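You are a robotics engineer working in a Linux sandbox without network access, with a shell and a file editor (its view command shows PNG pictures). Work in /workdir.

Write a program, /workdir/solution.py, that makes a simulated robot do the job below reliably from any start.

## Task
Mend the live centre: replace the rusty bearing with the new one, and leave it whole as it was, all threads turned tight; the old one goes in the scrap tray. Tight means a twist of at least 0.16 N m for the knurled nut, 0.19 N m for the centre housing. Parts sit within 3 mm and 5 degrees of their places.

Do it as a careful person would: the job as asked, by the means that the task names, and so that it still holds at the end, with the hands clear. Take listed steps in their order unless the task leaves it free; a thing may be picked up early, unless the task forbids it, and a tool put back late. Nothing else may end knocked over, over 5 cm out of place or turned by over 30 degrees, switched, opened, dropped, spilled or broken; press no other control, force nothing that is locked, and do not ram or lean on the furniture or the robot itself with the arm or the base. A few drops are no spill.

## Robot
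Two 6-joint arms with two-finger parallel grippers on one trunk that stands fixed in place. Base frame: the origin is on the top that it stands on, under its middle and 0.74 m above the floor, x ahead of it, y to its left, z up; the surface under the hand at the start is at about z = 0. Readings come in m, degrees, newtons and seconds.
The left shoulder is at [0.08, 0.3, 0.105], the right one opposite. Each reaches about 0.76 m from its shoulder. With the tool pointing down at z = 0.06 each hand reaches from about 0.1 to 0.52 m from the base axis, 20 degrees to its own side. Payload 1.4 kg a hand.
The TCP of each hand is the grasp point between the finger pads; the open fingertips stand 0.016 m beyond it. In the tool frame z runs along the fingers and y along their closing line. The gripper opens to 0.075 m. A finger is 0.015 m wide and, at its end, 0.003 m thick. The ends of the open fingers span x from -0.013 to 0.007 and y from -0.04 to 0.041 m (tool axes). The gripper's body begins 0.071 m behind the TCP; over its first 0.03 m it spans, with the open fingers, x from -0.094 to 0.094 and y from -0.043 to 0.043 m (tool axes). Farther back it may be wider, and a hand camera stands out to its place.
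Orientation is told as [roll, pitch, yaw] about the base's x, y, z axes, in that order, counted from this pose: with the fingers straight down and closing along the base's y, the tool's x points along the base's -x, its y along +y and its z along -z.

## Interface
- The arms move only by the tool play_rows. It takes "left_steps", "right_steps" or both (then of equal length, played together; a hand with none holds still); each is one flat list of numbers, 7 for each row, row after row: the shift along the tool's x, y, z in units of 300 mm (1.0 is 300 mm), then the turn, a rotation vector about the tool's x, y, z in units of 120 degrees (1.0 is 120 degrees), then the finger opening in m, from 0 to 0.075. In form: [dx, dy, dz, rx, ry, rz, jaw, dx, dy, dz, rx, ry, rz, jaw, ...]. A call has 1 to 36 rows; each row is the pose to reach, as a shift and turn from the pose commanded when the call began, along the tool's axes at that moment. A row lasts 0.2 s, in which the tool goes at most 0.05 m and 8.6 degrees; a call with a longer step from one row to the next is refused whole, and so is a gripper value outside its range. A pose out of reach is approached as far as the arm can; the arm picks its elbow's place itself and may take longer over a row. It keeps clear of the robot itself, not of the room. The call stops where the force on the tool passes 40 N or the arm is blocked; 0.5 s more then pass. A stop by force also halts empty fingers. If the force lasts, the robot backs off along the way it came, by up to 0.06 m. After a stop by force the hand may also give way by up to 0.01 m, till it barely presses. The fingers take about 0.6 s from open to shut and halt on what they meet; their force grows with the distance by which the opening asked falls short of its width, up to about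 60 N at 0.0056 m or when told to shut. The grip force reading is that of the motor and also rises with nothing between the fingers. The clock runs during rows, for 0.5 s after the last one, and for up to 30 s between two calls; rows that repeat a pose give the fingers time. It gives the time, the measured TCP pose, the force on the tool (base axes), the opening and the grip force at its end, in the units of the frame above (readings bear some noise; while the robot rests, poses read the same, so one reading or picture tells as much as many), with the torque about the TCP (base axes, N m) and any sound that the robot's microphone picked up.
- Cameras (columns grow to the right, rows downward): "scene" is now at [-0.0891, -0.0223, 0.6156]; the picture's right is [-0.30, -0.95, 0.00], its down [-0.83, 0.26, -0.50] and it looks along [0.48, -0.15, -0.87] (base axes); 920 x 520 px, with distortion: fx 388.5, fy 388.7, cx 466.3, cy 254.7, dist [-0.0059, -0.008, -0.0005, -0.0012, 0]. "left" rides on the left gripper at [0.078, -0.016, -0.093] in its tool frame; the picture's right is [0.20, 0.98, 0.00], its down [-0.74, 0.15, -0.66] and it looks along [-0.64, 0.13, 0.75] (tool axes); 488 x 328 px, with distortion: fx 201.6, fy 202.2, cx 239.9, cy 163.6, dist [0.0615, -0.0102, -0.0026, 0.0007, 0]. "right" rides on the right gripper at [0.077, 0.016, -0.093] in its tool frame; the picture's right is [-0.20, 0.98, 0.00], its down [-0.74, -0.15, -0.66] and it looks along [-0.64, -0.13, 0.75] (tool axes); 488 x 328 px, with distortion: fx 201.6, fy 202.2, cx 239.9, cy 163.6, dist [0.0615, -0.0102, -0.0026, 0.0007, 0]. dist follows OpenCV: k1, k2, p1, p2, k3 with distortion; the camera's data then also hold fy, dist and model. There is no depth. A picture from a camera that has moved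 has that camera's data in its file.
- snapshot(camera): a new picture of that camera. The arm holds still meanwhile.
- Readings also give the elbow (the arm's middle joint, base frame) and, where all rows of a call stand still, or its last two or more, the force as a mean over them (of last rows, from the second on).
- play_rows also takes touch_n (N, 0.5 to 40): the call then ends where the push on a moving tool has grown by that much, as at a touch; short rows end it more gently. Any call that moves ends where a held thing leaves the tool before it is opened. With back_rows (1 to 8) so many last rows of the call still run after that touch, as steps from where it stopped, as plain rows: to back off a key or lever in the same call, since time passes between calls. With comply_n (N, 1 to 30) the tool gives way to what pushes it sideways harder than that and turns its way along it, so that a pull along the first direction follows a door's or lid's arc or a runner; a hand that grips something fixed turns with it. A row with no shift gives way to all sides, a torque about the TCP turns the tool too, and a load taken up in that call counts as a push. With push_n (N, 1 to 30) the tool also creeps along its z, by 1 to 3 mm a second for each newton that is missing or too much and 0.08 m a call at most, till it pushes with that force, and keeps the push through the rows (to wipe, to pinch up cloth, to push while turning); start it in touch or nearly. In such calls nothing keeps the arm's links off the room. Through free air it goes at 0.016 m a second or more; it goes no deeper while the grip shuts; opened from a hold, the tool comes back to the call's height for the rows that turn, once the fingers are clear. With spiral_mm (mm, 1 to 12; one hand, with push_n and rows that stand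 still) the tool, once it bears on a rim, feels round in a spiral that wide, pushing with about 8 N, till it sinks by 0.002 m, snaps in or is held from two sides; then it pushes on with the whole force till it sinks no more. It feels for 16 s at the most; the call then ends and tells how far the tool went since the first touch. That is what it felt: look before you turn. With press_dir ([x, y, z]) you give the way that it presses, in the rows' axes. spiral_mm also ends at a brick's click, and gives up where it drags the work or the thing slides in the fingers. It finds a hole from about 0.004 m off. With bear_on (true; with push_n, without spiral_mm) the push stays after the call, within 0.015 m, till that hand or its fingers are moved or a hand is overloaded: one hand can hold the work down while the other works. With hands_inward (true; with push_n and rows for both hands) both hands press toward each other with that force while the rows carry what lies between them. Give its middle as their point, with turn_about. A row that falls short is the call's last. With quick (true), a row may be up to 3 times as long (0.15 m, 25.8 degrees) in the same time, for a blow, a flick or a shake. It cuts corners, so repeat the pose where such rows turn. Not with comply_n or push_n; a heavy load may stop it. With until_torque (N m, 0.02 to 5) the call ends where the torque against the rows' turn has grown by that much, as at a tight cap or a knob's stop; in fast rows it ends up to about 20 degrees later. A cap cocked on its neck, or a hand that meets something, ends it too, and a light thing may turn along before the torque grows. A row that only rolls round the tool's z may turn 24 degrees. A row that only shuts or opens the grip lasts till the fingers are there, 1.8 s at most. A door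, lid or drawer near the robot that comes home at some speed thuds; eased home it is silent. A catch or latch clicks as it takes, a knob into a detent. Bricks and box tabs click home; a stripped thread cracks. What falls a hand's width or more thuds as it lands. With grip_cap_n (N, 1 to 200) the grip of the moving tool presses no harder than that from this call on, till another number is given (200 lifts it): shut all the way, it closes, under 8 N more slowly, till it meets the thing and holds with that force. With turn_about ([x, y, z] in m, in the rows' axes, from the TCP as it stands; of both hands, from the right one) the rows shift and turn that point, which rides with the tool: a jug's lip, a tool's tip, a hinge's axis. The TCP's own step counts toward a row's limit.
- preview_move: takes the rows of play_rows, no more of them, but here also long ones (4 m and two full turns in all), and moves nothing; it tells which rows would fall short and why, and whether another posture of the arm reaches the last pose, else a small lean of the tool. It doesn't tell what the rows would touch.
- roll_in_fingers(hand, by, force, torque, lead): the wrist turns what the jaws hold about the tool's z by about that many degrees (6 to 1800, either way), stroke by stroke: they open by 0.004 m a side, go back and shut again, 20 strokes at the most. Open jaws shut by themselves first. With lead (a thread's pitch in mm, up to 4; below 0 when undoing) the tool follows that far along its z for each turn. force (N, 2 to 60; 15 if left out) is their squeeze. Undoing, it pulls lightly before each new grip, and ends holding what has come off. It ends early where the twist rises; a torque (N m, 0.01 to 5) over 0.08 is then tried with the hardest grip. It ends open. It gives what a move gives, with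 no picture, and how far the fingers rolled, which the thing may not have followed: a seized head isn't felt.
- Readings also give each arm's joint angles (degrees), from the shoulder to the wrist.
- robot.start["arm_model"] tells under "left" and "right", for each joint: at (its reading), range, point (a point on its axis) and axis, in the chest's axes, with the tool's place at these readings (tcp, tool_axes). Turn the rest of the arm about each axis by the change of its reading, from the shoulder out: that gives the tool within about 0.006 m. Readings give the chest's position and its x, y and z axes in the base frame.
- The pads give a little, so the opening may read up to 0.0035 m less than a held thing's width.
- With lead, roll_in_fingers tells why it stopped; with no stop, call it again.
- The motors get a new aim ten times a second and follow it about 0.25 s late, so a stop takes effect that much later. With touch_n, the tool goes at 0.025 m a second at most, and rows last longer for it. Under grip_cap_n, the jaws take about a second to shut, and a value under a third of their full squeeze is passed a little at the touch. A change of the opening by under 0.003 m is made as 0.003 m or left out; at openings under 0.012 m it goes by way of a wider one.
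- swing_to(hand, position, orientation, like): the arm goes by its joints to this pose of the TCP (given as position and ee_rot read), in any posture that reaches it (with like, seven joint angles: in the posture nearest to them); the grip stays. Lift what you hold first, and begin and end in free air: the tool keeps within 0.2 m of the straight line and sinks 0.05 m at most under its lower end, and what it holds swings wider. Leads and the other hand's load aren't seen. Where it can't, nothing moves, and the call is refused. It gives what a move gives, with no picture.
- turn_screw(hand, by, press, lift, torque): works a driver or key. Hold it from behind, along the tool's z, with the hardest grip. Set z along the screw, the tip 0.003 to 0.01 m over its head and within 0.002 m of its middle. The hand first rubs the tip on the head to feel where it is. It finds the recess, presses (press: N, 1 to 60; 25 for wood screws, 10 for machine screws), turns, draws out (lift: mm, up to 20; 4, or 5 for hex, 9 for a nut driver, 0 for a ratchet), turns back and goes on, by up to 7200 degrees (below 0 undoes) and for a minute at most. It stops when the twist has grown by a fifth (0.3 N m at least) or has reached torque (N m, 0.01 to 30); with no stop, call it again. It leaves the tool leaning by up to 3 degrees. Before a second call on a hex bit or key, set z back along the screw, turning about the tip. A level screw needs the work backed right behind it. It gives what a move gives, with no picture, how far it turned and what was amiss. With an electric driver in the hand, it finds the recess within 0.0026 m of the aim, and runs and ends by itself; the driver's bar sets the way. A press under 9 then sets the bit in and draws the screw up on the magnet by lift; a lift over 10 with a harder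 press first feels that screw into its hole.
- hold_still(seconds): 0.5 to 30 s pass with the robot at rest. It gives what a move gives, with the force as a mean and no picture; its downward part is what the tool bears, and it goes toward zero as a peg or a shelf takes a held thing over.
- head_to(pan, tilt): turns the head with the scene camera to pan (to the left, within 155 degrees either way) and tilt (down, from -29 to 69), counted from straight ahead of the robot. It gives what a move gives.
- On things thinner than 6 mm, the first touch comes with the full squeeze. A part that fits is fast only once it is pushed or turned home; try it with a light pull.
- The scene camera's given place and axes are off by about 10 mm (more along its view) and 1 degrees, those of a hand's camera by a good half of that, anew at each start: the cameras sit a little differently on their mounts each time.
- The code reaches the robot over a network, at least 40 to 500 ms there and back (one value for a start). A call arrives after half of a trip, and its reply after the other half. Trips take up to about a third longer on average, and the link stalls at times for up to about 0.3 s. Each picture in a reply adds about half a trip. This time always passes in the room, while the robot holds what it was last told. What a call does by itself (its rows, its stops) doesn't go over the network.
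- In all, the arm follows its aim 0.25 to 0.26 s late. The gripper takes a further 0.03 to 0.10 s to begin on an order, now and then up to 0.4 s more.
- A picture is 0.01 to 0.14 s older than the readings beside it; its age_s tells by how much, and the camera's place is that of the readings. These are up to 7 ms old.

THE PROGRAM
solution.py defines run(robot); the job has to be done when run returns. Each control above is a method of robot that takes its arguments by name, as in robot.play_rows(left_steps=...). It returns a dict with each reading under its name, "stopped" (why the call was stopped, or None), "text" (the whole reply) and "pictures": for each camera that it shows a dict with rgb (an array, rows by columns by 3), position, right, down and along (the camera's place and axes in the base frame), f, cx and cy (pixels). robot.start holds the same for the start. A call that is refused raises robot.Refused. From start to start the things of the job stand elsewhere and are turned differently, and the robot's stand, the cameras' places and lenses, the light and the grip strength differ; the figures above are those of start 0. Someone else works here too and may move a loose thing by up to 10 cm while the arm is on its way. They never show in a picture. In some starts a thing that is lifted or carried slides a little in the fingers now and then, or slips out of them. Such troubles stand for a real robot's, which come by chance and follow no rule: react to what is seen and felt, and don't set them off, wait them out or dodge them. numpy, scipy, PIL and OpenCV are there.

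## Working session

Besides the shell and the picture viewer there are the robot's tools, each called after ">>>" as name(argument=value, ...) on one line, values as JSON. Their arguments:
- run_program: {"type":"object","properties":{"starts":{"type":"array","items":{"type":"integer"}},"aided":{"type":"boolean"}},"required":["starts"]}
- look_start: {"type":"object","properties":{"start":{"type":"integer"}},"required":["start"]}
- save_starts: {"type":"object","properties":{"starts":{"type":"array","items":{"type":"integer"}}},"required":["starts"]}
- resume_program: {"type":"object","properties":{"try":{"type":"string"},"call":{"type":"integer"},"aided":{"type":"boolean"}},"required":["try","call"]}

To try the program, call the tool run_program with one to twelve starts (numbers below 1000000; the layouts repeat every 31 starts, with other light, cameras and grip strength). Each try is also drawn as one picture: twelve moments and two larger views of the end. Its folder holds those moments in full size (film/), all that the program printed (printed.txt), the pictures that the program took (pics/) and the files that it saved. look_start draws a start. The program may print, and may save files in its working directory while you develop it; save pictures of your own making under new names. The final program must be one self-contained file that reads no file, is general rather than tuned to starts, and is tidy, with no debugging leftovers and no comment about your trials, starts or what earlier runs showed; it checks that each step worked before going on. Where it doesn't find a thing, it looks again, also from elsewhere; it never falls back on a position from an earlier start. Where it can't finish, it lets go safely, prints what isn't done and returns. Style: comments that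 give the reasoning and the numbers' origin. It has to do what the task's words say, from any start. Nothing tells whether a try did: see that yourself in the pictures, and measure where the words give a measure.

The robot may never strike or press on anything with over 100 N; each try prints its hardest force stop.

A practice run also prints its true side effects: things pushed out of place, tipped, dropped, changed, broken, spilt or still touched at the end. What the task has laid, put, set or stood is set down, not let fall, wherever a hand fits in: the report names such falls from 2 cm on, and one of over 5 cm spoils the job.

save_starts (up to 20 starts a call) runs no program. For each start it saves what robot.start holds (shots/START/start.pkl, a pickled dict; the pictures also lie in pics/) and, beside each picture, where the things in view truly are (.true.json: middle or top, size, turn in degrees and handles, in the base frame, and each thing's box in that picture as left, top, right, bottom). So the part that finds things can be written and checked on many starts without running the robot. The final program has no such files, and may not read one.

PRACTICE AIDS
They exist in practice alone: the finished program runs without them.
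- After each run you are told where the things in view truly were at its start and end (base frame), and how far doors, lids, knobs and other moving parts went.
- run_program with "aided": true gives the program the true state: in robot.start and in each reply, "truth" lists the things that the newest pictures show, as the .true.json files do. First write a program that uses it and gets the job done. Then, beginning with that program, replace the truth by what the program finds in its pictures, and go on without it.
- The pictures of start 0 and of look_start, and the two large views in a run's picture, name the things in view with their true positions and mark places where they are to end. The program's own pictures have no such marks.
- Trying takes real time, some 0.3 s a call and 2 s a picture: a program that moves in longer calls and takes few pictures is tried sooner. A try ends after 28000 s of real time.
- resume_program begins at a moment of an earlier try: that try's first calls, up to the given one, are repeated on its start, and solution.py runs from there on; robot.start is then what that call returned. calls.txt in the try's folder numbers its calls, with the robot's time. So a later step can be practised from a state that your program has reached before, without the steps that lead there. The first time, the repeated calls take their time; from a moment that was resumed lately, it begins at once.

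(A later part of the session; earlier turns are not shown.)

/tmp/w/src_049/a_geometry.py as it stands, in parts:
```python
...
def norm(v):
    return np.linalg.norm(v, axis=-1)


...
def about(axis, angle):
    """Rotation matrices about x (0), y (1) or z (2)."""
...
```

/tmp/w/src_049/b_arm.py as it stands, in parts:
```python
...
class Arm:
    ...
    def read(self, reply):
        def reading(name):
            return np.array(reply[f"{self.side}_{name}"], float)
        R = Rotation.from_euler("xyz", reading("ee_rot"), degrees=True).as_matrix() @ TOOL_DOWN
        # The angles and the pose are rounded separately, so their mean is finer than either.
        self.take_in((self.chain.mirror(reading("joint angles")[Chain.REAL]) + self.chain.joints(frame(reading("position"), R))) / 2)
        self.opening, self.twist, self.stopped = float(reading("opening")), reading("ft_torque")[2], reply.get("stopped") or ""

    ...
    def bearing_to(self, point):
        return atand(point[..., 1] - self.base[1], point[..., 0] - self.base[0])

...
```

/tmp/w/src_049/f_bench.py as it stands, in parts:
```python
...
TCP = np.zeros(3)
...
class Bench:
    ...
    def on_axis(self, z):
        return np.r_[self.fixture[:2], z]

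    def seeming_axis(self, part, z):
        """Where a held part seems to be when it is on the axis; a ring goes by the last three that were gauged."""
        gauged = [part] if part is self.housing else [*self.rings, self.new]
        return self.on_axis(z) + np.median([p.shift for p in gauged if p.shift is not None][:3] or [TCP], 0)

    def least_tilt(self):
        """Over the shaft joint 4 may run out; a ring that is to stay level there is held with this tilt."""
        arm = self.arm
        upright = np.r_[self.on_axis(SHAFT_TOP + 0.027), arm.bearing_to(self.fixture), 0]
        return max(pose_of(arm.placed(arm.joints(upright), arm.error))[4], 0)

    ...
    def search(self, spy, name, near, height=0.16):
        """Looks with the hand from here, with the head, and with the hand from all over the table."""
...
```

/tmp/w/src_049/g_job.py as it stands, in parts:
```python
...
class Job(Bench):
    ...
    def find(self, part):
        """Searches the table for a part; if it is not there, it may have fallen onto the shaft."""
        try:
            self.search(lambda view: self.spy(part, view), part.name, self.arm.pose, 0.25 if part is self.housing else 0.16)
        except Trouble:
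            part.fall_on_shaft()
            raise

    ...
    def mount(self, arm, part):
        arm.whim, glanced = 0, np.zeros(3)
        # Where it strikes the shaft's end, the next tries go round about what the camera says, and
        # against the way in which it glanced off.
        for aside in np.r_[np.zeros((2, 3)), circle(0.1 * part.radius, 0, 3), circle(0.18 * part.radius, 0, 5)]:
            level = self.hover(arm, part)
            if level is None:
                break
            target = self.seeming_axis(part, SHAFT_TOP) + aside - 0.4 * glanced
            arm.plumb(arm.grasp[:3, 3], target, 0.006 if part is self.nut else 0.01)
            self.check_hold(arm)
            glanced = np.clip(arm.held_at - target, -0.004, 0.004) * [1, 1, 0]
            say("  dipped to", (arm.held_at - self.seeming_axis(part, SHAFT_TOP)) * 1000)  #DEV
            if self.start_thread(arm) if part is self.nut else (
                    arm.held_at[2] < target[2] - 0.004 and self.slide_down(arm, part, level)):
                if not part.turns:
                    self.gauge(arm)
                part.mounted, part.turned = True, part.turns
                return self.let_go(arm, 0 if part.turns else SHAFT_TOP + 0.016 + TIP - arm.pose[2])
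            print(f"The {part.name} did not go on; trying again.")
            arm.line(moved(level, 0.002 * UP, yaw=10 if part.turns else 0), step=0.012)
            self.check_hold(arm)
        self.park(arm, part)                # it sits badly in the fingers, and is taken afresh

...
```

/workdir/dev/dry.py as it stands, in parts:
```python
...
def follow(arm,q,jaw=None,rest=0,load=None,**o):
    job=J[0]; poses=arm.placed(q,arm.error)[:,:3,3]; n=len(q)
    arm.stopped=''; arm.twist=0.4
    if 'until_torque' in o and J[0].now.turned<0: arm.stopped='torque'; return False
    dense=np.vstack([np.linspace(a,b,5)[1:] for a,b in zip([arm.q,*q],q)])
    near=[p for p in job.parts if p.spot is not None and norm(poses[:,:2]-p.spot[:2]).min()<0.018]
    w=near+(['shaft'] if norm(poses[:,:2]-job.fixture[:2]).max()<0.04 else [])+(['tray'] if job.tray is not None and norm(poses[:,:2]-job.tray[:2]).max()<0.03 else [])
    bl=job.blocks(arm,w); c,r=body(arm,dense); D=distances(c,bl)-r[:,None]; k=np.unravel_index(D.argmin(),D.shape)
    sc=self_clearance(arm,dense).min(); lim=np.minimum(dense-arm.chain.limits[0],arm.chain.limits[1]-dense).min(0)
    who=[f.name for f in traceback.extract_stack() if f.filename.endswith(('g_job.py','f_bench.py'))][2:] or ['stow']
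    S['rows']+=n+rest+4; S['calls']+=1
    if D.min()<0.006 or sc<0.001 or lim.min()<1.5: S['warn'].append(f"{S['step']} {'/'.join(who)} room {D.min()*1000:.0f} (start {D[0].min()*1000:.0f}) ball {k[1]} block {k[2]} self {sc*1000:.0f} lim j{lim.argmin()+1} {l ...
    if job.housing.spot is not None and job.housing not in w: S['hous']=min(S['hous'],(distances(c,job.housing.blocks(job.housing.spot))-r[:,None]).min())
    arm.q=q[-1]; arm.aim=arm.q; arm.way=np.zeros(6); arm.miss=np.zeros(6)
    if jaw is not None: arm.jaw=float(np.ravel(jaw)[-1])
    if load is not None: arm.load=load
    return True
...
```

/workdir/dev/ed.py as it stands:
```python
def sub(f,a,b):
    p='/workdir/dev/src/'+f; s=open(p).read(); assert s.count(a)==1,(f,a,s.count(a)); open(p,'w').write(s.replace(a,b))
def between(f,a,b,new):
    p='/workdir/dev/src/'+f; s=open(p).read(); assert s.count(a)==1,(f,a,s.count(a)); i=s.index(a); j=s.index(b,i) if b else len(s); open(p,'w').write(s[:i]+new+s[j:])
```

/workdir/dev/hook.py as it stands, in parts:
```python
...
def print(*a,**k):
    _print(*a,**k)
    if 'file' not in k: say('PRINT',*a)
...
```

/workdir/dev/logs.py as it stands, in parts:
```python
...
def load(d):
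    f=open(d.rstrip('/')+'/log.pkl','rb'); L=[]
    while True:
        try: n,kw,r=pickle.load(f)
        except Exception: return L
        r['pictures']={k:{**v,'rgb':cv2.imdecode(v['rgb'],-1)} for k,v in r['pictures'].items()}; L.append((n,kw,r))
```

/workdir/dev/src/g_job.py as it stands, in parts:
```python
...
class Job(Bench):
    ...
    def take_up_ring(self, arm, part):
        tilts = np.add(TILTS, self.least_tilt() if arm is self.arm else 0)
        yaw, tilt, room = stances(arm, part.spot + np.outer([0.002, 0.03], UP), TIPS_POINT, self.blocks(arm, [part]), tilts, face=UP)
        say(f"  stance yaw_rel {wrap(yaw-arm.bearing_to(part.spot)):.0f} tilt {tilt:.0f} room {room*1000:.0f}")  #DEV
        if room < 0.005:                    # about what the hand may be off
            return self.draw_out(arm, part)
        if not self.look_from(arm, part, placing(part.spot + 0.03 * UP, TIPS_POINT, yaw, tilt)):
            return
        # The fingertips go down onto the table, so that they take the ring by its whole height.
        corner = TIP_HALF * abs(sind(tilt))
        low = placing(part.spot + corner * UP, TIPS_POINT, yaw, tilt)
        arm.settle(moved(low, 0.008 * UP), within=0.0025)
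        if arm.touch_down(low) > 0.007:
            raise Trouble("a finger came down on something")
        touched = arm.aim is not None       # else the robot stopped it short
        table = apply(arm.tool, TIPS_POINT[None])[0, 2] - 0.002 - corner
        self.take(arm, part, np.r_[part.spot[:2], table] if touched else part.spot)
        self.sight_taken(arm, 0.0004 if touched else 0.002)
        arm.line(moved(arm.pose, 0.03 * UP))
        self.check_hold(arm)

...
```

View /workdir/runs/049_start121/views/v423_left.jpg

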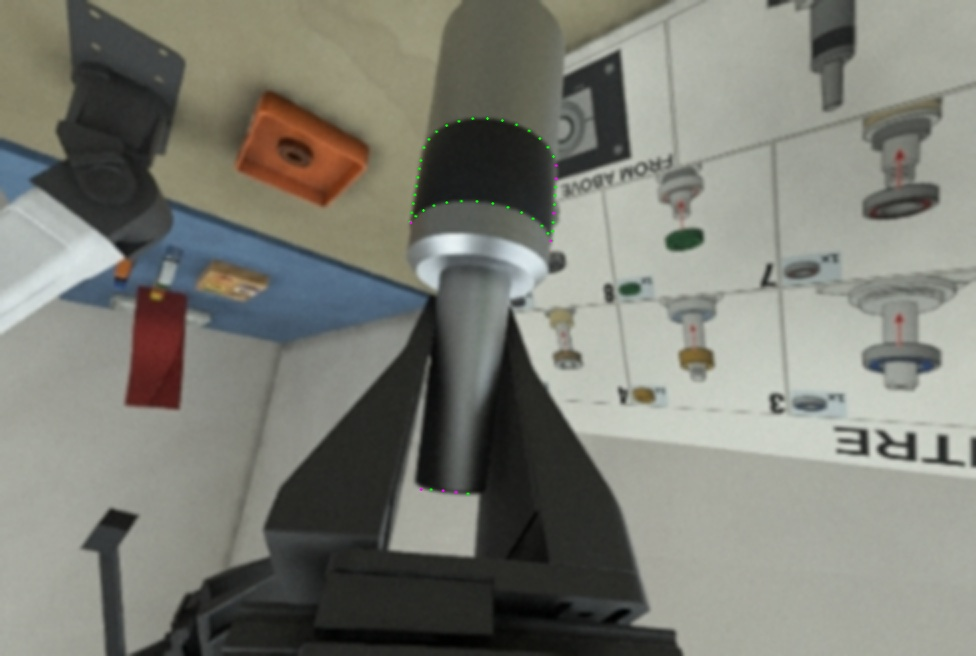

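```bash
cd /workdir; diff -r /tmp/w/src_045 dev/src -x __pycache__ | head -80; for d in runs/04[459]_start*; do n=$(grep -n "=== centre housing: mount" $d/out.txt | head -1 | cut -d: -f1); [ -z "$n" ] && continue; echo "$(basename $d) $(grep 'mounted centre' $d/out.txt | tail -1 | sed 's/.*off//; s/tint.*//') | $(sed -n "$n,\$p" $d/out.txt | grep -B3 -m1 'dipped to' | grep 'held est\|dipped' | tr '\n' ' ' | sed 's/  */ /g')"; done
```

```text
diff -r -x __pycache__ /tmp/w/src_045/b_arm.py dev/src/b_arm.py
52c52
<         self.opening, self.stopped = float(reading("opening")), reply.get("stopped") or ""
---
>         self.opening, self.twist, self.stopped = float(reading("opening")), reading("ft_torque")[2], reply.get("stopped") or ""
diff -r -x __pycache__ /tmp/w/src_045/g_job.py dev/src/g_job.py
11,13c11,14
< # A stop comes late, so the grip is set to slip before a thread could strip.  The pads' friction
< # is about 0.38, so a grip of F slips at a twist of 0.38 F times the part's width.
< SLIP_TWIST = 0.40
---
> # Over a thread's last 25 degrees the twist climbs to about 0.38 N m, and there the part seats.  The grip
> # is set to slip a little above that, so that no thread can strip.  The pads' friction is about 0.38,
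> # so a grip of F slips at a twist of 0.38 F times the part's width.
> SLIP_TWIST = 0.48
595a597,603
>     def drive_home(self, part, first, tilt, grip):
>         """A slow stroke finds where the twist rises; 14 degrees more then seat the part.  Tells whether it rose."""
>         rose = self.stroke(part, first, first - 40, tilt, grip, pace=3, until_torque=TIGHT)
>         if rose:
>             self.turn(part, wrap(self.arm.pose[3] - self.arm.bearing_to(self.fixture)) - 14, tilt, pace=3, rest=1)
>         return rose
> 
597c605
<         """Runs a part down until the twist stops the hand, and then once more in a slow stroke."""
---
>         """Runs a part down until the twist stops the hand.  A fast stroke overshoots and springs back, so it is not the last."""
600,604c608,614
<         grip = SLIP_TWIST / (0.38 * part.width) + 3     # the grip comes out 3 N under its cap
<         middle, tight = (low + high) / 2, False
<         for _ in range(int((part.turned + 2.5) * 360 / (high - low)) + 1):      # a thread may catch late
<             tight = (self.stroke(part, high, low, tilt, grip * (1.3 if part.turned < -1 else 1), until_torque=TIGHT)
<                      and self.stroke(part, min(middle + 20, high), max(middle - 20, low), tilt, grip, pace=3, until_torque=TIGHT))
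---
>         grip, stops = SLIP_TWIST / (0.38 * part.width) + 3, 0           # the grip comes out 3 N under its cap
>         for _ in range(int((max(part.turned, 0) + 2.5) * 360 / (high - low)) + 3):      # a thread may catch late
>             stopped = (self.stroke(part, high, low, tilt, grip * (1.3 if part.turned < -1 else 1), until_torque=TIGHT)
>                        and self.drive_home(part, min((low + high) / 2 + 27, high), tilt, grip))
>             stops = stops + 1 if stopped else 0
>             # A side load may hide 0.15 N m of the twist from the reading, so three stops running count as well.
>             twist, tight = arm.twist, stopped and (arm.twist > TIGHT or stops == 3)
615c625
<         print(f"The {part.name} is tight.")
---
>         print(f"The {part.name} is tight: it stood a twist of {twist:.2f} N m.")
044_start35  [ 0.71  1.43 -0.71]  |  held est-true mm [1.97 0.49 0.86] tilt est 3.1 true 2 dipped to [-0.39 -0.52 -9.8 ] 
044_start37  [0.76 0.92 1.52]  |  held est-true mm [0.86 0.09 2.67] tilt est 2.9 true 1 dipped to [ 0.69 -0.28 -13.83] 
044_start50  [2.11 1.11 0.62]  |  held est-true mm [2.37 1.81 1.63] tilt est 3.3 true 2 dipped to [ 1.08 -2.36 -12.25] 
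044_start59  [-0.59  0.53  0.97]  |  held est-true mm [ 0.24 -0.24 2.4 ] tilt est 3.0 true 1 dipped to [ 1.24 -0.53 -11.57] 
044_start61  [-0.69 -0.32  0.55]  |  held est-true mm [ 0.18 -0.21 1.59] tilt est 2.6 true 1 dipped to [ 1.2 -1.36 -12.03] 
044_start68  [1.16 0.82 0.34]  |  held est-true mm [1.48 2.77 1.51] tilt est 2.2 true 1 dipped to [ 1.9 -1.4 -13.32] 
044_start72  [ 1.35 -0.95  7.04]  | 
044_start75  [-0.34 -3.25  0.84]  |  held est-true mm [ 1.43 -7.38 1.41] tilt est 4.5 true 5 dipped to [ 0.95 -1.3 -16.9 ] 
044_start81  [0.98 1.06 0.62]  |  held est-true mm [0.12 0.94 2.12] tilt est 3.7 true 2 dipped to [ -1.33 -1.2 -13.28] 
044_start92  [ 0.18  1.19 -0.18]  |  held est-true mm [0.77 0.98 0.89] tilt est 4.0 true 3 dipped to [ 1.39 -2.12 -10.4 ] 
044_start97  [ 0.55  2.23 -0.32]  |  held est-true mm [ 3.07 -0.93 1.18] tilt est 4.0 true 2 dipped to [ -0.45 -2.25 -11.06] 
044_start99  [-0.67  0.73  1.31]  |  held est-true mm [0.74 0.3 2.32] tilt est 2.6 true 1 dipped to [ -0.57 -1.34 -13.41] 
045_start105  [ 0.19 -0.91  2.66]  |  held est-true mm [-0.53 0.15 3.29] tilt est 4.3 true 3 dipped to [ 0.15 -1.39 -11.73] 
045_start106  [-0.31 -2.93  0.4 ]  |  held est-true mm [ 3.23 -7.28 1.23] tilt est 4.7 true 5 dipped to [ 0.28 1.06 -16.52] 
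045_start107  [0.7  0.18 2.31]  |  held est-true mm [0.67 0.65 4.06] tilt est 2.8 true 0 dipped to [ -1.12 0.43 -12.84] 
045_start108  [1.9  1.18 2.24]  |  held est-true mm [0.86 1.98 3.45] tilt est 3.5 true 1 dipped to [ 0.14 -1.49 -14.73] 
045_start109  [ 0.02 -0.74  2.68]  |  held est-true mm [-0.07 -1.13 4.04] tilt est 2.4 true 0 dipped to [ -1.29 -1.38 -14. ] 
045_start110  [ 0.81 -1.55  1.93]  |  held est-true mm [ 2.56 -3.55 1.73] tilt est 4.3 true 3 dipped to [ 2.11 -1.69 -13.34] 
045_start111  [-1.21 -1.01  2.37]  |  held est-true mm [ 0.11 -1.73 3.42] tilt est 3.1 true 1 dipped to [ 0.75 -1.91 -15.02] 
045_start112  [0.19 0.49 0.51]  |  held est-true mm [0.89 0.84 2.04] tilt est 4.4 true 3 dipped to [ -0.49 -3. -12.66] 
045_start113  [ 0.29 -0.59  2.95]  |  held est-true mm [ 2.62 -0.06 3.44] tilt est 4.3 true 3 dipped to [ -1.71 -0.98 -12.85] 
045_start114  [0.69 0.7  1.28]  |  held est-true mm [ 0.26 -1.16 3.86] tilt est 3.8 true 2 dipped to [ -0.97 0.12 -14.02] 
045_start115  [-0.95  1.36  1.58]  |  held est-true mm [-2.26 -0.36 2.84] tilt est 4.4 true 3 dipped to [ -2.91 -2.2 -12.13] 
045_start72  [-0.55 -0.45  0.48]  |  held est-true mm [-0.8 -3.95 0.56] tilt est 1.7 true 1 dipped to [ 1.04 -2.44 -11.56] 
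049_start116  [-0.43 -1.35  1.58]  |  held est-true mm [ 0.3 -1.79 1.82] tilt est 4.3 true 3 dipped to [ 0.94 -0.31 -13.01] 
049_start117  [ 0.2  -0.11  2.74]  |  held est-true mm [ 0.53 -0.34 4.83] tilt est 3.5 true 1 dipped to [ 0.81 -2.46 -13.13] 
049_start118  [0.72 0.21 1.28]  |  held est-true mm [0.63 0.26 2.24] tilt est 3.2 true 2 dipped to [ -0.55 -0.94 -13.68] 
049_start119  [-0.71  0.1   1.12]  |  held est-true mm [0.68 0.25 2.9 ] tilt est 4.1 true 3 dipped to [ -0.47 0.4 -12.8 ] 
049_start120  [-0.27 -0.57  2.24]  |  held est-true mm [-0.56 -0.66 3.25] tilt est 3.0 true 2 dipped to [ 0.83 -2.26 -13.01] 
049_start121  [-0.33  1.05  0.83]  |  held est-true mm [-1.07 -1.55 3.09] tilt est 3.9 true 1 dipped to [-1.54 -2.32 2.98] 
049_start122  [ 1.38 -0.84  1.52]  |  held est-true mm [ 0.18 -0.23 2.65] tilt est 3.7 true 2 dipped to [ 1.13 -1.53 -13.45] 
049_start123  [ 1.11 -1.93  0.41]  |  held est-true mm [-1.3 1.08 1.83] tilt est 1.5 true 0 dipped to [ 3.55 3.2 -5.88] 
049_start124  [-0.18 -1.33  1.17]  |  held est-true mm [-0.67 -1.96 1.76] tilt est 6.2 true 4 dipped to [ 4.13 -1.97 -11.29] 
049_start125  [-0.45  0.78  2.7 ]  |  held est-true mm [3.42 2.08 2.95] tilt est 4.3 true 3 dipped to [-0.25 -6.6 -0.06] 
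049_start126  [ 1.12 -0.66  2.1 ]  |  held est-true mm [-0.03 -0.49 3.34] tilt est 3.3 true 2 dipped to [ -1.65 -0.92 -13.73] 
049_start127  [-0.12  0.03  1.89]  |  held est-true mm [1.56 1.4 3.76] tilt est 3.2 true 1 dipped to [ -2.63 0.19 -12.38] 
```

```bash
cd /workdir; cat dev/logs.py; python3 - <<'E'
import sys; sys.path.insert(0,'/workdir/dev')
from logs import load
L=load('/workdir/runs/049_start121')
for k in (423,428,429):
    print(k,L[k][0],[t for t in L[k][2].get('truth') or [] if 'hous' in t['name']])
E
```

```text
import pickle,cv2,glob
def load(d):
    f=open(d.rstrip('/')+'/log.pkl','rb'); L=[]
    while True:
        try: n,kw,r=pickle.load(f)
        except Exception: return L
        r['pictures']={k:{**v,'rgb':cv2.imdecode(v['rgb'],-1)} for k,v in r['pictures'].items()}; L.append((n,kw,r))
423 snapshot [{'name': 'centre housing', 'centre': [0.187, 0.097, 0.211], 'size': [0.047, 0.047, 0.156], 'yaw': 155.0, 'tilt': 2, 'foot_top_z': [0.132, 0.289]}]
428 play_rows [{'name': 'centre housing', 'centre': [0.187, 0.099, 0.209], 'size': [0.047, 0.047, 0.156], 'yaw': 155.0, 'tilt': 1, 'foot_top_z': [0.13, 0.287]}]
429 play_rows [{'name': 'centre housing', 'centre': [0.187, 0.094, 0.205], 'size': [0.047, 0.047, 0.156], 'yaw': 155.0, 'tilt': 2, 'foot_top_z': [0.126, 0.284]}]
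```

```bash
cd /workdir; cat > /tmp/w/hb.py <<'E'
import re,glob,sys,numpy as np
np.set_printoptions(precision=1,suppress=True)
R=[]
for d in sorted(glob.glob('/workdir/runs/0[3-9][0-9]_start*')):
    if int(d.split('/')[-1][:3])<int(sys.argv[1]): continue
    try: s=open(d+'/out.txt').read()
    except: continue
    i=s.find('=== centre housing: mount')
    if i<0 or 'mounted centre' not in s[:i]: continue
    m=re.findall(r'mounted centre housing.*?\] \[(.*?)\] off \[(.*?)\]',s[:i])[-1]
    off=np.array(m[1].split(),float); fx=np.array(m[0].split(','),float)[:2]-off[:2]/1000
    t=s[i:]; j=t.find('dipped to')
    if j<0: continue
    h=re.findall(r'held est-true mm \[(.*?)\] tilt est (\S+) true (\S+)',t[:j])
    if not h: continue
    e=np.array(h[-1][0].split(),float); dt=np.mean([float(a[1])-float(a[2]) for a in h[-2:]])
    side=re.findall(r'play_ (\w) ',t[:j])[-1]; base=np.array([0.06,0.3 if side=='l' else -0.3])
    u=(fx-base)/np.linalg.norm(fx-base); v=np.array([-u[1],u[0]])*(1 if side=='r' else -1)
    dip=np.array(re.search(r'dipped to \[(.*?)\]',t)[1].split(),float)
    r=[off[:2]@u,off[:2]@v,e[:2]@u,e[:2]@v,dt,(off[:2]-e[:2])@u-1.36*dt,(off[:2]-e[:2])@v,-e[:2]@u-1.36*dt,-e[:2]@v,e[2],off[2],dip[2]]
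    R.append(r); print(d.split('/')[-1].ljust(14),side,np.array(r),t.count('housing did not go on'))
R=np.array(R); print('shift r,t | err r,t | dtilt | bottom r,t | bottom without shift r,t | ez offz dip'); print(R.mean(0)); print(R.std(0)); print(np.round(np.corrcoef(R.T)[[0,1]],2))
E
python3 /tmp/w/hb.py 30
```

```text
030_start62    r [-1.1 -0.9 -1.1 -0.9  1.2 -1.7  0.1 -0.6  0.9  1.2  1.2 -9.6] 0
030_start63    l [ -0.5  -1.1   0.7  -3.1   1.2  -2.9   2.   -2.3   3.1   3.5   2.3 -14.5] 0
030_start64    r [  0.   -0.4  -0.7  -0.3   1.6  -1.4  -0.2  -1.4   0.3   2.2   1.2 -12.5] 0
030_start67    r [  0.9  -0.    0.9   0.1   2.2  -3.   -0.1  -3.9  -0.1   2.5   1.3 -13. ] 0
030_start70    l [  0.2  -1.2   0.9  -3.8   2.   -3.4   2.6  -3.6   3.8   0.9   0.9 -12.4] 0
030_start72    r [ -0.4  -0.1  -2.3   0.1   1.8  -0.6  -0.2  -0.2  -0.1   1.2   0.5 -11.4] 11
030_start73    r [ -0.    0.5  -0.5  -0.1   1.3  -1.3   0.6  -1.3   0.1   2.3   1.  -10.8] 0
030_start75    r [-1.8 -1.  -2.  -6.9 -0.9  1.4  5.8  3.2  6.9  2.7  1.2 -6.3] 1
030_start77    r [  1.6  -0.9  -0.2  -1.    1.8  -0.7   0.1  -2.3   1.    3.4   1.5 -14.9] 0
031_start35    r [  0.8   1.4   1.2  -1.3   1.2  -2.    2.6  -2.8   1.3   0.2  -0.6 -10.4] 0
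031_start40    r [  0.2  -1.4   0.5  -1.5   2.4  -3.5   0.1  -3.7   1.5   3.8   1.4 -13.8] 0
031_start42    r [ -1.3   0.7  -1.3   1.8   2.1  -2.9  -1.1  -1.6  -1.8   1.8   1.  -12. ] 0
031_start46    r [  0.1  -1.6   0.7   0.8   1.6  -2.7  -2.4  -2.9  -0.8   2.9   1.9 -15. ] 0
031_start50    r [  2.1  -0.7   2.8  -3.6   1.7  -3.1   2.9  -5.2   3.6   2.    0.6 -12. ] 0
031_start55    r [ -0.1  -0.8   1.    0.5   1.9  -3.7  -1.2  -3.5  -0.5   3.4   2.4 -14.9] 0
031_start59    l [ -1.2   0.7  -0.7  -0.5   1.6  -2.7   1.3  -1.5   0.5   2.5   1.1 -12.1] 0
031_start61    r [ -0.6  -0.1  -0.6  -0.2   1.4  -1.8   0.1  -1.3   0.2   2.2  -0.3 -11.3] 0
031_start75    r [ -2.   -1.6  -2.6  -7.2  -0.8   1.7   5.6   3.7   7.2   0.8   1.6 -17.1] 0
032_start101   l [  1.6  -0.9   2.9  -3.    1.3  -3.2   2.1  -4.8   3.    1.5   1.3 -13. ] 0
032_start102   r [  1.6  -0.9  -0.2   0.1   2.2  -1.3  -1.   -2.8  -0.1   3.3   1.5 -14.5] 0
032_start103   r [-0.9 -0.2 -2.4  2.1  1.7 -0.8 -2.2  0.1 -2.1  0.7  0.4 -9.7] 0
032_start104   r [ -1.6  -0.5  -2.   -0.3   1.5  -1.7  -0.2  -0.1   0.3   2.4   1.  -11.3] 0
032_start50    r [  2.3  -0.3   3.1   0.    1.4  -2.7  -0.4  -5.   -0.    2.4   0.3 -12.8] 0
032_start55    r [  0.1  -0.4  -0.1  -0.2   2.1  -2.7  -0.1  -2.8   0.2   2.8   2.3 -15.4] 0
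032_start61    r [ -0.7   0.3  -0.3  -0.3   0.3  -0.8   0.5  -0.    0.3   0.8  -0.4 -11.6] 0
032_start68    r [  1.6   0.2   1.9  -1.8   0.6  -1.2   2.   -2.8   1.8   1.6   0.  -13.5] 0
032_start69    r [  2.3  -1.    3.4  -2.    1.3  -2.9   1.   -5.2   2.    2.3   1.7 -14.6] 0
032_start75    r [-1.7 -2.4 -3.5 -7.6 -0.8  2.9  5.2  4.6  7.6  1.8  1.  -8.4] 1
037_start55    r [ -0.3  -0.6  -0.4  -0.8   2.   -2.6   0.2  -2.3   0.8   2.9   2.1 -14.7] 0
037_start69    r [  2.6  -1.1   2.6  -2.9   1.6  -2.1   1.8  -4.7   2.9   3.4   1.7 -13.2] 0
037_start86    r [  0.9  -0.9   0.6  -0.9   1.9  -2.3   0.   -3.2   0.9   3.8   2.4 -15.1] 0
037_start90    l [ -0.5   0.6  -0.6   0.1   1.5  -2.    0.4  -1.5  -0.1   2.4   1.  -10.8] 0
037_start92    r [  0.3  -1.1   1.7   0.8   0.8  -2.6  -2.   -2.8  -0.8   1.3  -0.2 -11.7] 0
041_start35    r [  1.4   0.4   1.2  -1.8   1.2  -1.5   2.2  -2.9   1.8   0.9  -0.3 -11.4] 0
041_start61    r [-0.6  0.3  0.6  1.9  0.7 -2.2 -1.6 -1.6 -1.9  1.5 -0.  -9.3] 0
041_start66    r [  0.6   0.6   1.5  -0.9   1.6  -3.    1.5  -3.6   0.9   2.   -0.1 -13. ] 0
041_start69    r [  2.6  -1.8   3.8  -2.1   1.5  -3.1   0.3  -5.7   2.1   2.9   1.7 -15.5] 0
041_start77    r [  1.   -0.5   1.   -0.7   2.2  -3.1   0.2  -4.1   0.7   3.1   2.2 -14.2] 0
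044_start35    r [ 1.5  0.6  1.8 -1.   0.9 -1.6  1.5 -3.1  1.   0.9 -0.7 -9.8] 0
044_start37    r [  1.2   0.1   0.7  -0.5   2.1  -2.4   0.7  -3.5   0.5   2.7   1.5 -13.8] 0
044_start50    r [  2.3  -0.6   3.   -0.3   1.3  -2.4  -0.3  -4.7   0.3   1.6   0.6 -12.2] 0
044_start59    l [ -0.8   0.2   0.3  -0.1   2.   -3.8   0.3  -3.1   0.1   2.4   1.  -11.6] 0
044_start61    r [ -0.5   0.5  -0.1  -0.2   1.3  -2.2   0.8  -1.6   0.2   1.6   0.6 -12. ] 0
044_start68    r [  1.4  -0.2   3.    1.    0.9  -2.8  -1.2  -4.2  -1.    1.5   0.3 -13.3] 0
044_start75    r [ -2.1  -2.5  -3.   -6.9  -0.8   1.9   4.4   4.    6.9   1.4   0.8 -16.9] 0
044_start81    r [  1.4   0.1   0.7   0.6   1.4  -1.1  -0.5  -2.6  -0.6   2.1   0.6 -13.3] 0
044_start92    r [  1.2   0.3   1.2  -0.4   0.9  -1.3   0.6  -2.5   0.4   0.9  -0.2 -10.4] 0
044_start97    r [  1.9   1.2   1.6  -2.8   2.   -2.4   4.   -4.3   2.8   1.2  -0.3 -11.1] 0
044_start99    r [  0.    1.    0.7  -0.3   1.8  -3.1   1.3  -3.1   0.3   2.3   1.3 -13.4] 0
045_start105   r [ -0.5  -0.8  -0.3   0.5   1.4  -2.2  -1.2  -1.7  -0.5   3.3   2.7 -11.7] 0
045_start106   r [ -1.9  -2.2  -1.4  -7.8  -0.5   0.2   5.6   2.1   7.8   1.2   0.4 -16.5] 0
045_start107   l [  0.2  -0.7  -0.2  -0.9   2.4  -2.8   0.2  -3.1   0.9   4.1   2.3 -12.8] 0
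045_start108   r [  1.8  -1.3   2.2  -0.    2.2  -3.3  -1.3  -5.2   0.    3.5   2.2 -14.7] 0
045_start109   r [ -0.6  -0.4  -1.   -0.5   2.2  -2.7   0.1  -2.    0.5   4.    2.7 -14. ] 0
045_start110   r [ -0.9  -1.5  -1.8  -4.    1.2  -0.8   2.5   0.2   4.    1.7   1.9 -13.3] 0
045_start111   r [ -1.5   0.6  -1.5  -0.9   2.2  -2.9   1.5  -1.5   0.9   3.4   2.4 -15. ] 0
045_start112   r [  0.5   0.2   1.2   0.    1.6  -2.9   0.2  -3.3  -0.    2.    0.5 -12.7] 0
045_start113   l [  0.6   0.3   2.   -1.6   1.2  -3.1   1.9  -3.7   1.6   3.4   3.  -12.8] 0
045_start114   l [ -0.2  -1.    1.1   0.4   1.7  -3.7  -1.3  -3.4  -0.4   3.9   1.3 -14. ] 0
045_start115   l [ -1.6  -0.4  -1.5   1.7   1.6  -2.2  -2.2  -0.6  -1.7   2.8   1.6 -12.1] 0
045_start72    r [ -0.7   0.3  -3.8  -1.3   0.8   2.    1.5   2.7   1.3   0.6   0.5 -11.6] 0
049_start116   r [ -1.4  -0.3  -1.4  -1.2   1.5  -2.1   0.9  -0.7   1.2   1.8   1.6 -13. ] 0
049_start117   r [  0.   -0.2   0.   -0.6   2.2  -3.1   0.4  -3.1   0.6   4.8   2.7 -13.1] 0
049_start118   r [  0.6  -0.5   0.6  -0.4   1.5  -2.   -0.1  -2.6   0.4   2.2   1.3 -13.7] 0
049_start119   l [ -0.5   0.6   0.1  -0.7   1.2  -2.3   1.3  -1.8   0.7   2.9   1.1 -12.8] 0
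049_start120   r [ -0.6  -0.1  -0.9   0.1   0.9  -1.1  -0.2  -0.4  -0.1   3.2   2.2 -13. ] 0
049_start121   l [-1.1 -0.3  0.8  1.7  2.7 -5.4 -2.  -4.4 -1.7  3.1  0.8  3. ] 8
049_start122   r [  0.1  -1.6  -0.1  -0.3   1.5  -1.8  -1.3  -1.9   0.3   2.6   1.5 -13.4] 0
049_start123   r [-1.4 -1.7  0.5  1.6  1.4 -3.8 -3.3 -2.4 -1.6  1.8  0.4 -5.9] 3
049_start124   r [ -1.2  -0.5  -2.   -0.4   2.2  -2.2  -0.1  -1.    0.4   1.8   1.2 -11.3] 0
049_start125   l [-0.8 -0.3  1.3 -3.8  1.  -3.5  3.5 -2.6  3.8  3.   2.7 -0.1] 1
049_start126   r [  0.1  -1.3  -0.4  -0.3   1.4  -1.5  -1.   -1.6   0.3   3.3   2.1 -13.7] 0
049_start127   l [ -0.1   0.1  -0.4  -2.1   2.2  -2.6   2.1  -2.6   2.1   3.8   1.9 -12.4] 0
shift r,t | err r,t | dtilt | bottom r,t | bottom without shift r,t | ez offz dip
[  0.1  -0.4   0.2  -1.1   1.4  -2.1   0.7  -2.1   1.1   2.3   1.2 -12.3]
[1.2 0.8 1.6 2.1 0.8 1.4 1.9 2.2 2.1 1.  0.9 3.1]
[[ 1.   0.1  0.8  0.2  0.3 -0.3 -0.1 -0.8 -0.2  0.1 -0.1 -0.2]
 [ 0.1  1.   0.1  0.5  0.3 -0.2 -0.1 -0.2 -0.5 -0.2 -0.3  0.2]]
```

```bash
cd /workdir; for d in runs/04[459]_start*; do n=$(grep -n "=== centre housing: mount" $d/out.txt | head -1 | cut -d: -f1); [ -z "$n" ] && continue; echo -n "$(basename $d | cut -c10-) $(sed -n "$n,\$p" $d/out.txt | grep 'stance' | tail -1 | sed 's/stance yaw_rel//') |"; done; echo; n=$(grep -n "=== centre housing: mount" runs/045_start106/out.txt | head -1 | cut -d: -f1); sed -n "$n,\$p" runs/045_start106/out.txt | cut -c1-200 | head -70;  grep -n "fixture \[" runs/045_start106/out.txt | tail -3
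```

```text
35    0 tilt 35 room 10 |37    0 tilt 35 room 12 |50    0 tilt 35 room 11 |59    0 tilt 36 room 11 |61    0 tilt 35 room 11 |68    0 tilt 35 room 11 |72    50 tilt 35 room -21 |75    0 tilt 33 room 11 |81    0 tilt 34 room 11 |92    0 tilt 35 room 10 |97    0 tilt 35 room 10 |99    0 tilt 35 room 12 |105    0 tilt 35 room 13 |106    0 tilt 33 room 11 |107    0 tilt 33 room 13 |108    0 tilt 32 room 13 |109    0 tilt 32 room 13 |110    0 tilt 33 room 12 |111    0 tilt 32 room 13 |112    0 tilt 34 room 11 |113    0 tilt 34 room 13 |114    0 tilt 34 room 12 |115    0 tilt 34 room 12 |72    0 tilt 34 room 11 |116    0 tilt 33 room 12 |117    0 tilt 32 room 13 |118    0 tilt 33 room 12 |119    0 tilt 35 room 12 |120    0 tilt 34 room 13 |121    5 tilt 67 room 11 |122    0 tilt 35 room 12 |123    0 tilt 47 room 11 |124    0 tilt 35 room 12 |125    0 tilt 37 room 13 |126    0 tilt 32 room 13 |127    0 tilt 32 room 12 |
=== centre housing: mount
  stance yaw_rel 0 tilt 35 room 115
    #464 t=740.4 play_ r n=10 p=[342.9, -498.1, 209.9] e=[-4.8, -41.0, -26.5] F=[-1.0, 0.4, 0.5] Tz=0.05 o=0.0605 g=0.0 
    #465 snapshot right
  loose centre housing [0.79: o0.79 c0.66 t0.88] [0.3955, -0.5111, 0.0012, -0.0005, -0.0183] off [-2.46  1.69 -6.16] tint [-1.19 -0.06 -0.02]
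    #466 t=742.8 play_ r n=8 p=[383.6, -521.7, 140.1] e=[-4.2, -41.7, -28.3] F=[-0.1, -0.5, 1.1] Tz=0.04 o=0.0605 g=0.1 
    #467 snapshot right
  loose centre housing [0.93: o0.93 c0.87 t0.89] [0.3929, -0.5108, 0.003, -0.0072, -0.0252] off [-2.53  0.37  1.78] tint [-1.17 -0.06 -0.03]
    #468 t=744.7 play_ r n=3 p=[383.6, -522.0, 140.1] e=[-4.1, -41.7, -28.5] F=[-1.1, -0.2, 4.2] Tz=0.06 o=0.0227 g=52.1 
    #469 t=746.5 play_ r n=6 p=[391.8, -527.7, 188.6] e=[-4.7, -43.8, -28.5] F=[-3.2, 1.2, -8.3] Tz=0.01 o=0.0227 g=53.5 
        T centre housing [0.399, -0.513, 0.123] tilt 2 z [0.044, 0.202]
=== centre housing: mount
  stance yaw_rel 0 tilt 35 room 11
    #470 t=750.4 play_ r n=15 p=[255.8, -225.6, 327.8] e=[-3.9, -47.6, 20.2] F=[-0.5, -0.4, -4.0] Tz=-0.01 o=0.0227 g=53.4 
        T centre housing [0.26, -0.232, 0.265] tilt 6 z [0.184, 0.345]
    #471 t=752.2 play_ r n=5 p=[177.0, -196.1, 284.5] e=[-0.4, -47.7, 32.6] F=[-1.8, 1.8, -3.1] Tz=-0.13 o=0.0227 g=52.6 
        T centre housing [0.18, -0.204, 0.222] tilt 8 z [0.141, 0.303]
    #472 t=753.4 play_ r n=3 p=[177.6, -193.9, 275.9] e=[-1.3, -46.7, 35.2] F=[-1.6, 1.1, -3.1] Tz=-0.06 o=0.0227 g=52.8 
        T centre housing [0.184, -0.207, 0.214] tilt 7 z [0.134, 0.295]
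    #473 snapshot right
  held centre housing [0.94: o0.94 c0.84 t0.76] [0.0029, 0.0002, 0.0009, 0.0008, -0.0383, 0.0] tint [-1.34 -0.1  -0.04]
  grasp [65.75  0.2  97.34] level at 32.6
  held est-true mm [ 7.29 -8.88  2.86] tilt est 7.4 true 7
  stance yaw_rel 0 tilt 33 room 11
    #474 t=754.9 play_ r n=3 p=[183.4, -188.3, 275.6] e=[-0.3, -43.8, 34.5] F=[0.7, -0.2, -9.3] Tz=-0.05 o=0.0227 g=53.2 
        T centre housing [0.189, -0.205, 0.215] tilt 5 z [0.134, 0.295]
    #475 snapshot right
  held centre housing [0.94: o0.94 c0.84 t0.78] [0.0029, 0.0002, 0.0009, 0.0004, -0.0379, 0.0] tint [-1.3  -0.11 -0.04]
  grasp [65.77  0.18 97.35] level at 32.7
  held est-true mm [ 4.48 -6.03  2.28] tilt est 4.3 true 5
  stance yaw_rel 0 tilt 33 room 11
    #476 t=756.4 play_ r n=3 p=[175.8, -194.5, 275.0] e=[0.1, -44.8, 33.8] F=[0.3, 0.0, -4.0] Tz=0.0 o=0.0227 g=52.8 
        T centre housing [0.183, -0.209, 0.215] tilt 6 z [0.135, 0.296]
    #477 snapshot right
  held centre housing [0.94: o0.94 c0.84 t0.78] [0.0029, 0.0002, 0.001, 0.0005, -0.0385, 0.0] tint [-1.3  -0.1  -0.04]
  grasp [65.75  0.17 97.31] level at 32.6
  held est-true mm [ 3.72 -7.54  1.75] tilt est 5.3 true 6
  plumb miss [-4.29 -3.54] over 12.7
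    #478 t=758.3 play_ r n=5 p=[177.3, -196.7, 274.6] e=[-0.7, -44.8, 34.1] F=[-0.9, 1.1, -5.2] Tz=-0.04 o=0.0227 g=53.2 
        T centre housing [0.185, -0.211, 0.214] tilt 6 z [0.134, 0.294]
  plumb miss [-6.36  0.2 ] over 11.6
    #479 t=759.9 play_ r n=5 p=[175.7, -194.1, 273.0] e=[-0.1, -44.6, 33.9] F=[0.5, 0.4, -4.1] Tz=0.0 o=0.0227 g=52.5 
        T centre housing [0.184, -0.209, 0.213] tilt 6 z [0.133, 0.294]
  plumb miss [-3.21 -3.28] over 10.3
    #480 t=761.5 play_ r n=5 p=[175.3, -196.5, 272.5] e=[-0.5, -44.2, 33.8] F=[-0.7, 1.3, -4.2] Tz=-0.02 o=0.0227 g=52.7 
        T centre housing [0.183, -0.212, 0.212] tilt 5 z [0.132, 0.293]
  plumb miss [-2.56  0.05] over 9.7
    #481 t=763.1 play_ r n=5 p=[174.8, -197.1, 271.6] e=[-0.7, -43.9, 33.8] F=[1.2, 0.0, -4.2] Tz=-0.04 o=0.0227 g=53.0 
  plumb miss [-1.95  1.67] over 9.1
    #482 t=764.8 play_ r n=5 p=[174.7, -195.9, 271.9] e=[0.1, -44.2, 33.7] F=[-1.5, 1.9, -4.4] Tz=0.02 o=0.0227 g=52.7 
  plumb miss [-1.58 -0.68] over 9.1
  held est-true mm [ 3.23 -7.28  1.23] tilt est 4.7 true 5
    #483 t=766.4 play_ r n=5 p=[190.2, -173.6, 240.3] e=[-3.9, -33.7, 37.3] F=[1.1, -0.9, -7.8] Tz=0.04 o=0.0227 g=52.8 
        T centre housing [0.192, -0.201, 0.185] tilt 7 z [0.104, 0.265]
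  dipped to [  0.28   1.06 -16.52]
    #484 t=768.0 play_ r n=5 p=[188.7, -191.4, 231.8] e=[-3.2, -41.9, 36.4] F=[-0.6, 1.1, -3.5] Tz=-0.05 o=0.0227 g=53.5 
        T centre housing [0.192, -0.209, 0.171] tilt 1 z [0.092, 0.25]
  stage 0.092 residual [ 5.11 -2.14  3.79]
    #485 t=769.8 play_ r n=6 p=[188.1, -190.6, 210.0] e=[-2.3, -41.6, 36.0] F=[0.7, -0.9, -4.4] Tz=0.01 o=0.0225 g=53.1 
        T centre housing [0.191, -0.208, 0.149] tilt 2 z [0.07, 0.228]
  stage 0.072 residual [ 4.93 -1.8   2.22]
    #486 t=771.6 play_ r n=6 p=[187.8, -191.6, 189.1] e=[-1.8, -42.3, 35.4] F=[-0.7, -2.6, 0.9] Tz=0.05 o=0.0223 g=53.3 
        T centre housing [0.19, -0.21, 0.129] tilt 0 z [0.051, 0.207]
  touch: over 2.0 depth 5 side [ 4.48 -2.54]
  stage 0.051 residual [ 4.48 -2.54  2.03]
    #487 t=773.2 play_ r n=3 p=[189.8, -194.5, 187.9] e=[-1.3, -42.4, 34.7] F=[-0.9, 0.8, 1.5] Tz=-0.03 o=0.0583 g=0.1 
=== centre housing: mount
  swing [150. -85. 105.   0.]
    #488 t=774.9 play_ r n=5 p=[184.1, -187.1, 163.4] e=[1.7, -6.0, 37.0] F=[-1.5, -2.2, -1.6] Tz=0.02 o=0.0583 g=0.1 
    #489 snapshot right
1114:  fixture [1.00: o1.00 c0.98 t0.98]  [ 0.06  0.29  0.3   6.62 -1.1   2.84 30.89 -7.27 -3.51  0.22 -0.39] shift [ 1.25 -0.54 -0.01 -0.06  0.15]
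1190:  fixture [1.00: o1.00 c0.99 t0.90]  [ 0.09  0.23  0.26  6.56 -2.37  3.35 30.82 -7.08 -3.5   0.21 -0.41] shift [-2.49  3.62  0.57 -0.5   0.01]
1235:  fixture [1.00: o1.00 c0.99 t0.90]  [ 0.04  0.24  0.28  6.62 -1.3   2.83 30.92 -7.12 -3.46  0.22 -0.41] shift [ 2.22 -3.04 -0.04  0.49  0.03]
```

```bash
cd /workdir; python3 - <<'E'
import sys; sys.path.insert(0,'/workdir/dev')
from ed import *
between('f_bench.py','    def seeming_axis(','    def least_tilt(','''    def seeming_axis(self, part, z):
        """Where a held part seems to be when it is on the axis; a ring goes by the last three that were gauged."""
        gauged = [part] if part is self.housing else [*self.rings, self.new]
        # The housing's weight bends the hand 1.5 degrees more than the motors read, which draws its rim 2 mm back.
        bent = 0.002 * (part is self.housing) * about(2, self.arm.bearing_to(self.fixture))[:, 0]
        return self.on_axis(z) + bent + np.median([p.shift for p in gauged if p.shift is not None][:3] or [TCP], 0)

''')
sub('g_job.py','''        # Where it strikes the shaft's end, the next tries go round about what the camera says, and
        # against the way in which it glanced off.
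''','''        # Where it strikes the shaft's end, the next tries go round about what the camera says, and
        # against the way in which a ring glanced off.  The housing yields with the wrist, whichever side strikes.
''')
sub('g_job.py','''np.clip(arm.held_at - target, -0.004, 0.004) * [1, 1, 0]
''','''np.clip(arm.held_at - target, -0.004, 0.004) * [1, 1, 0] * (part is not self.housing)
''')
E
cat > /tmp/w/nb.py <<'E'
import re,glob,sys,numpy as np
np.set_printoptions(precision=1,suppress=True)
R=[]
for d in sorted(glob.glob('/workdir/runs/0[3-9][0-9]_start*')):
    if int(d.split('/')[-1][:3])<int(sys.argv[1]): continue
    try: s=open(d+'/out.txt').read()
    except: continue
    m=re.findall(r'mounted centre housing.*?\] \[(.*?)\] off \[(.*?)\]',s)
    i=s.find('=== knurled nut: mount')
    if i<0 or not m: continue
    m=m[-1]; off=np.array(m[1].split(),float); fx=np.array(m[0].split(','),float)[:2]-off[:2]/1000
    t=s[i:]; t=t[:t.find('=== centre housing: mount')]
    side=re.findall(r'play_ (\w) ',t)[-1]; base=np.array([0.06,0.3 if side=='l' else -0.3])
    u=(fx-base)/np.linalg.norm(fx-base); v=np.array([-u[1],u[0]])*(1 if side=='r' else -1)
    g=np.array([x.split() for x in re.findall(r'gauged .*? \[(.*?)\]',s[:i])],float)[::-1][:3]; sh=np.median(g,0)[:2]
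    out=[]
    for k,a in enumerate(re.finditer(r'plumb miss \[([^\n]*?)\] over \S+\n  held est-true mm \[(.*?)\] tilt est (\S+) true (\S+)(.*?)dipped to \[(.*?)\].*?pull: rose (\S+)',t,re.S)):
        miss=np.array(a[1].split(),float); e=np.array(a[2].split(),float); dip=np.array(a[6].split(),float); rose=float(a[7])
        b=sh-e[:2]-miss
        row=[b@u,b@v,e[2],float(a[3]),float(a[4]),dip[:2]@u,dip[:2]@v,dip[2],rose]
        if k==0: R.append(row)
        if rose>2 or k: print(d.split('/')[-1].ljust(14),side,k,np.array(row))
R=np.array(R); ok=R[:,-1]<2; print(len(R),ok.sum()); print('true r,t, ez, tilt est,true, dip r,t,z, rose'); print(R[ok].mean(0),R[ok].std(0)); print(R[~ok].mean(0),R[~ok].std(0))
E
python3 /tmp/w/nb.py 37
```

```text
037_start69    r 0 [-3.9 -0.7 -1.1  1.3  2.  -3.3 -0.8 -2.   5.5]
037_start69    r 1 [-3.9  0.4 -1.3  2.8  4.  -1.8  0.1 -2.4  4.9]
037_start69    r 2 [-2.9  0.2  0.9  4.   4.  -2.3 -1.3 -0.2  4.4]
037_start69    r 3 [-3.2  1.4 -0.9  2.6  5.   1.9  0.4 -4.1  0.2]
041_start35    r 0 [-1.6  1.3 -1.3  2.   3.  -1.7 -0.6 -2.1  5.1]
041_start35    r 1 [-1.4  1.7 -1.8  3.1  5.   0.9 -0.1 -3.5  0.7]
041_start69    r 0 [-2.7 -0.5 -1.3  1.9  3.  -3.5 -1.5 -2.5  5.2]
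041_start69    r 1 [-2.6  0.4 -0.4  3.1  4.   0.2  0.3 -3.6  0.4]
044_start37    r 0 [-0.8  0.8 -0.6  2.4  3.  -2.7  0.3 -2.2  5.8]
044_start37    r 1 [-0.5  0.9 -0.6  3.   4.  -0.3 -0.2 -3.   0.6]
044_start59    l 0 [-1.2  1.4 -0.8  2.3  3.  -0.6  0.8 -1.2  4.8]
044_start59    l 1 [-1.3  1.8 -0.1  2.5  3.   0.7 -0.5 -2.3  0.9]
044_start61    r 0 [-1.9  2.6 -1.2  1.5  2.  -0.6  0.6 -1.6  5.5]
044_start61    r 1 [-2.8  2.6 -1.   2.2  3.  -0.5  0.7 -1.7  0.8]
044_start75    r 0 [-0.6 -1.2 -0.1  3.4  4.  -3.  -2.8 -2.1  5.7]
044_start75    r 1 [-1.2 -0.8 -0.9  3.9  4.  -2.  -1.9 -1.9  4. ]
044_start75    r 2 [-1.3 -1.1  0.8  4.3  8.  -0.7 -2.4 -1.3  5.5]
044_start75    r 3 [-0.9 -0.5  0.5  3.8  8.  -0.8  1.1 -3.   0.5]
045_start106   r 0 [-0.1 -0.3 -0.9  3.1  3.  -4.  -2.1 -2.3  4.7]
045_start106   r 1 [-3.7 -0.7 -1.3  3.6  5.  -1.8 -1.4 -2.5  4.7]
045_start106   r 2 [-2.5 -1.  -0.7  4.   6.  -1.4 -2.4 -2.9  4.3]
045_start106   r 3 [-1.6 -1.8 -1.1  3.6  6.  -1.3 -0.2 -2.9  3.1]
045_start106   r 4 [-0.9 -0.9 -0.2  3.5  8.  -4.5 -2.1 -1.5  5.4]
045_start106   r 5 [-0.7  0.3  0.1  3.9  9.   3.1 -2.6 -2.6  4.6]
045_start106   r 6 [-1.8 -1.  -0.   3.4  6.  -0.9 -0.8 -2.5  0.5]
045_start110   r 0 [-1.2  0.3 -0.8  2.8  3.  -3.  -0.9 -1.8  6.1]
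045_start110   r 1 [-1.1  0.5 -0.8  3.7  4.  -0.8 -0.7 -3.1  0.7]
045_start113   l 0 [-1.5  0.5 -1.   2.1  2.  -1.9 -0.2 -2.2  5.2]
045_start113   l 1 [-2.   0.4 -0.5  3.8  6.  -0.3  0.  -2.9  0.4]
045_start115   l 0 [-1.4 -0.9 -0.8  3.1  3.  -3.2  1.  -1.5  6.6]
045_start115   l 1 [-1.2 -0.4 -0.9  3.7  4.  -0.2  1.1 -3.2  0.9]
049_start121   l 0 [-2.4 -0.5 -1.   1.4  2.  -1.5  1.9 -1.4  3.6]
049_start121   l 1 [-1.4 -0.1 -0.5  2.2  3.   0.8  1.4 -2.4  0.8]
049_start122   r 0 [-1.3 -0.4 -1.   2.   2.  -2.8  0.  -1.9  5.1]
049_start122   r 1 [-1.2  0.2 -0.8  2.8  3.   0.7  0.6 -3.2  0.6]
049_start125   l 0 [-1.5  0.6 -0.9  3.5  4.  -2.9 -0.2 -2.5  5.2]
049_start125   l 1 [-2.3  1.3 -0.6  3.4  4.  -1.2 -0.8 -3.6  0.2]
46 32
true r,t, ez, tilt est,true, dip r,t,z, rose
[-1.2  0.8 -0.7  2.   2.5 -0.4  0.1 -2.8  0.6] [0.7 0.9 0.5 0.6 0.7 0.8 0.6 0.8 0.3]
[-1.6  0.2 -0.9  2.3  2.8 -2.5 -0.3 -2.   5.3] [0.9 1.  0.3 0.7 0.7 1.  1.2 0.4 0.7]
```

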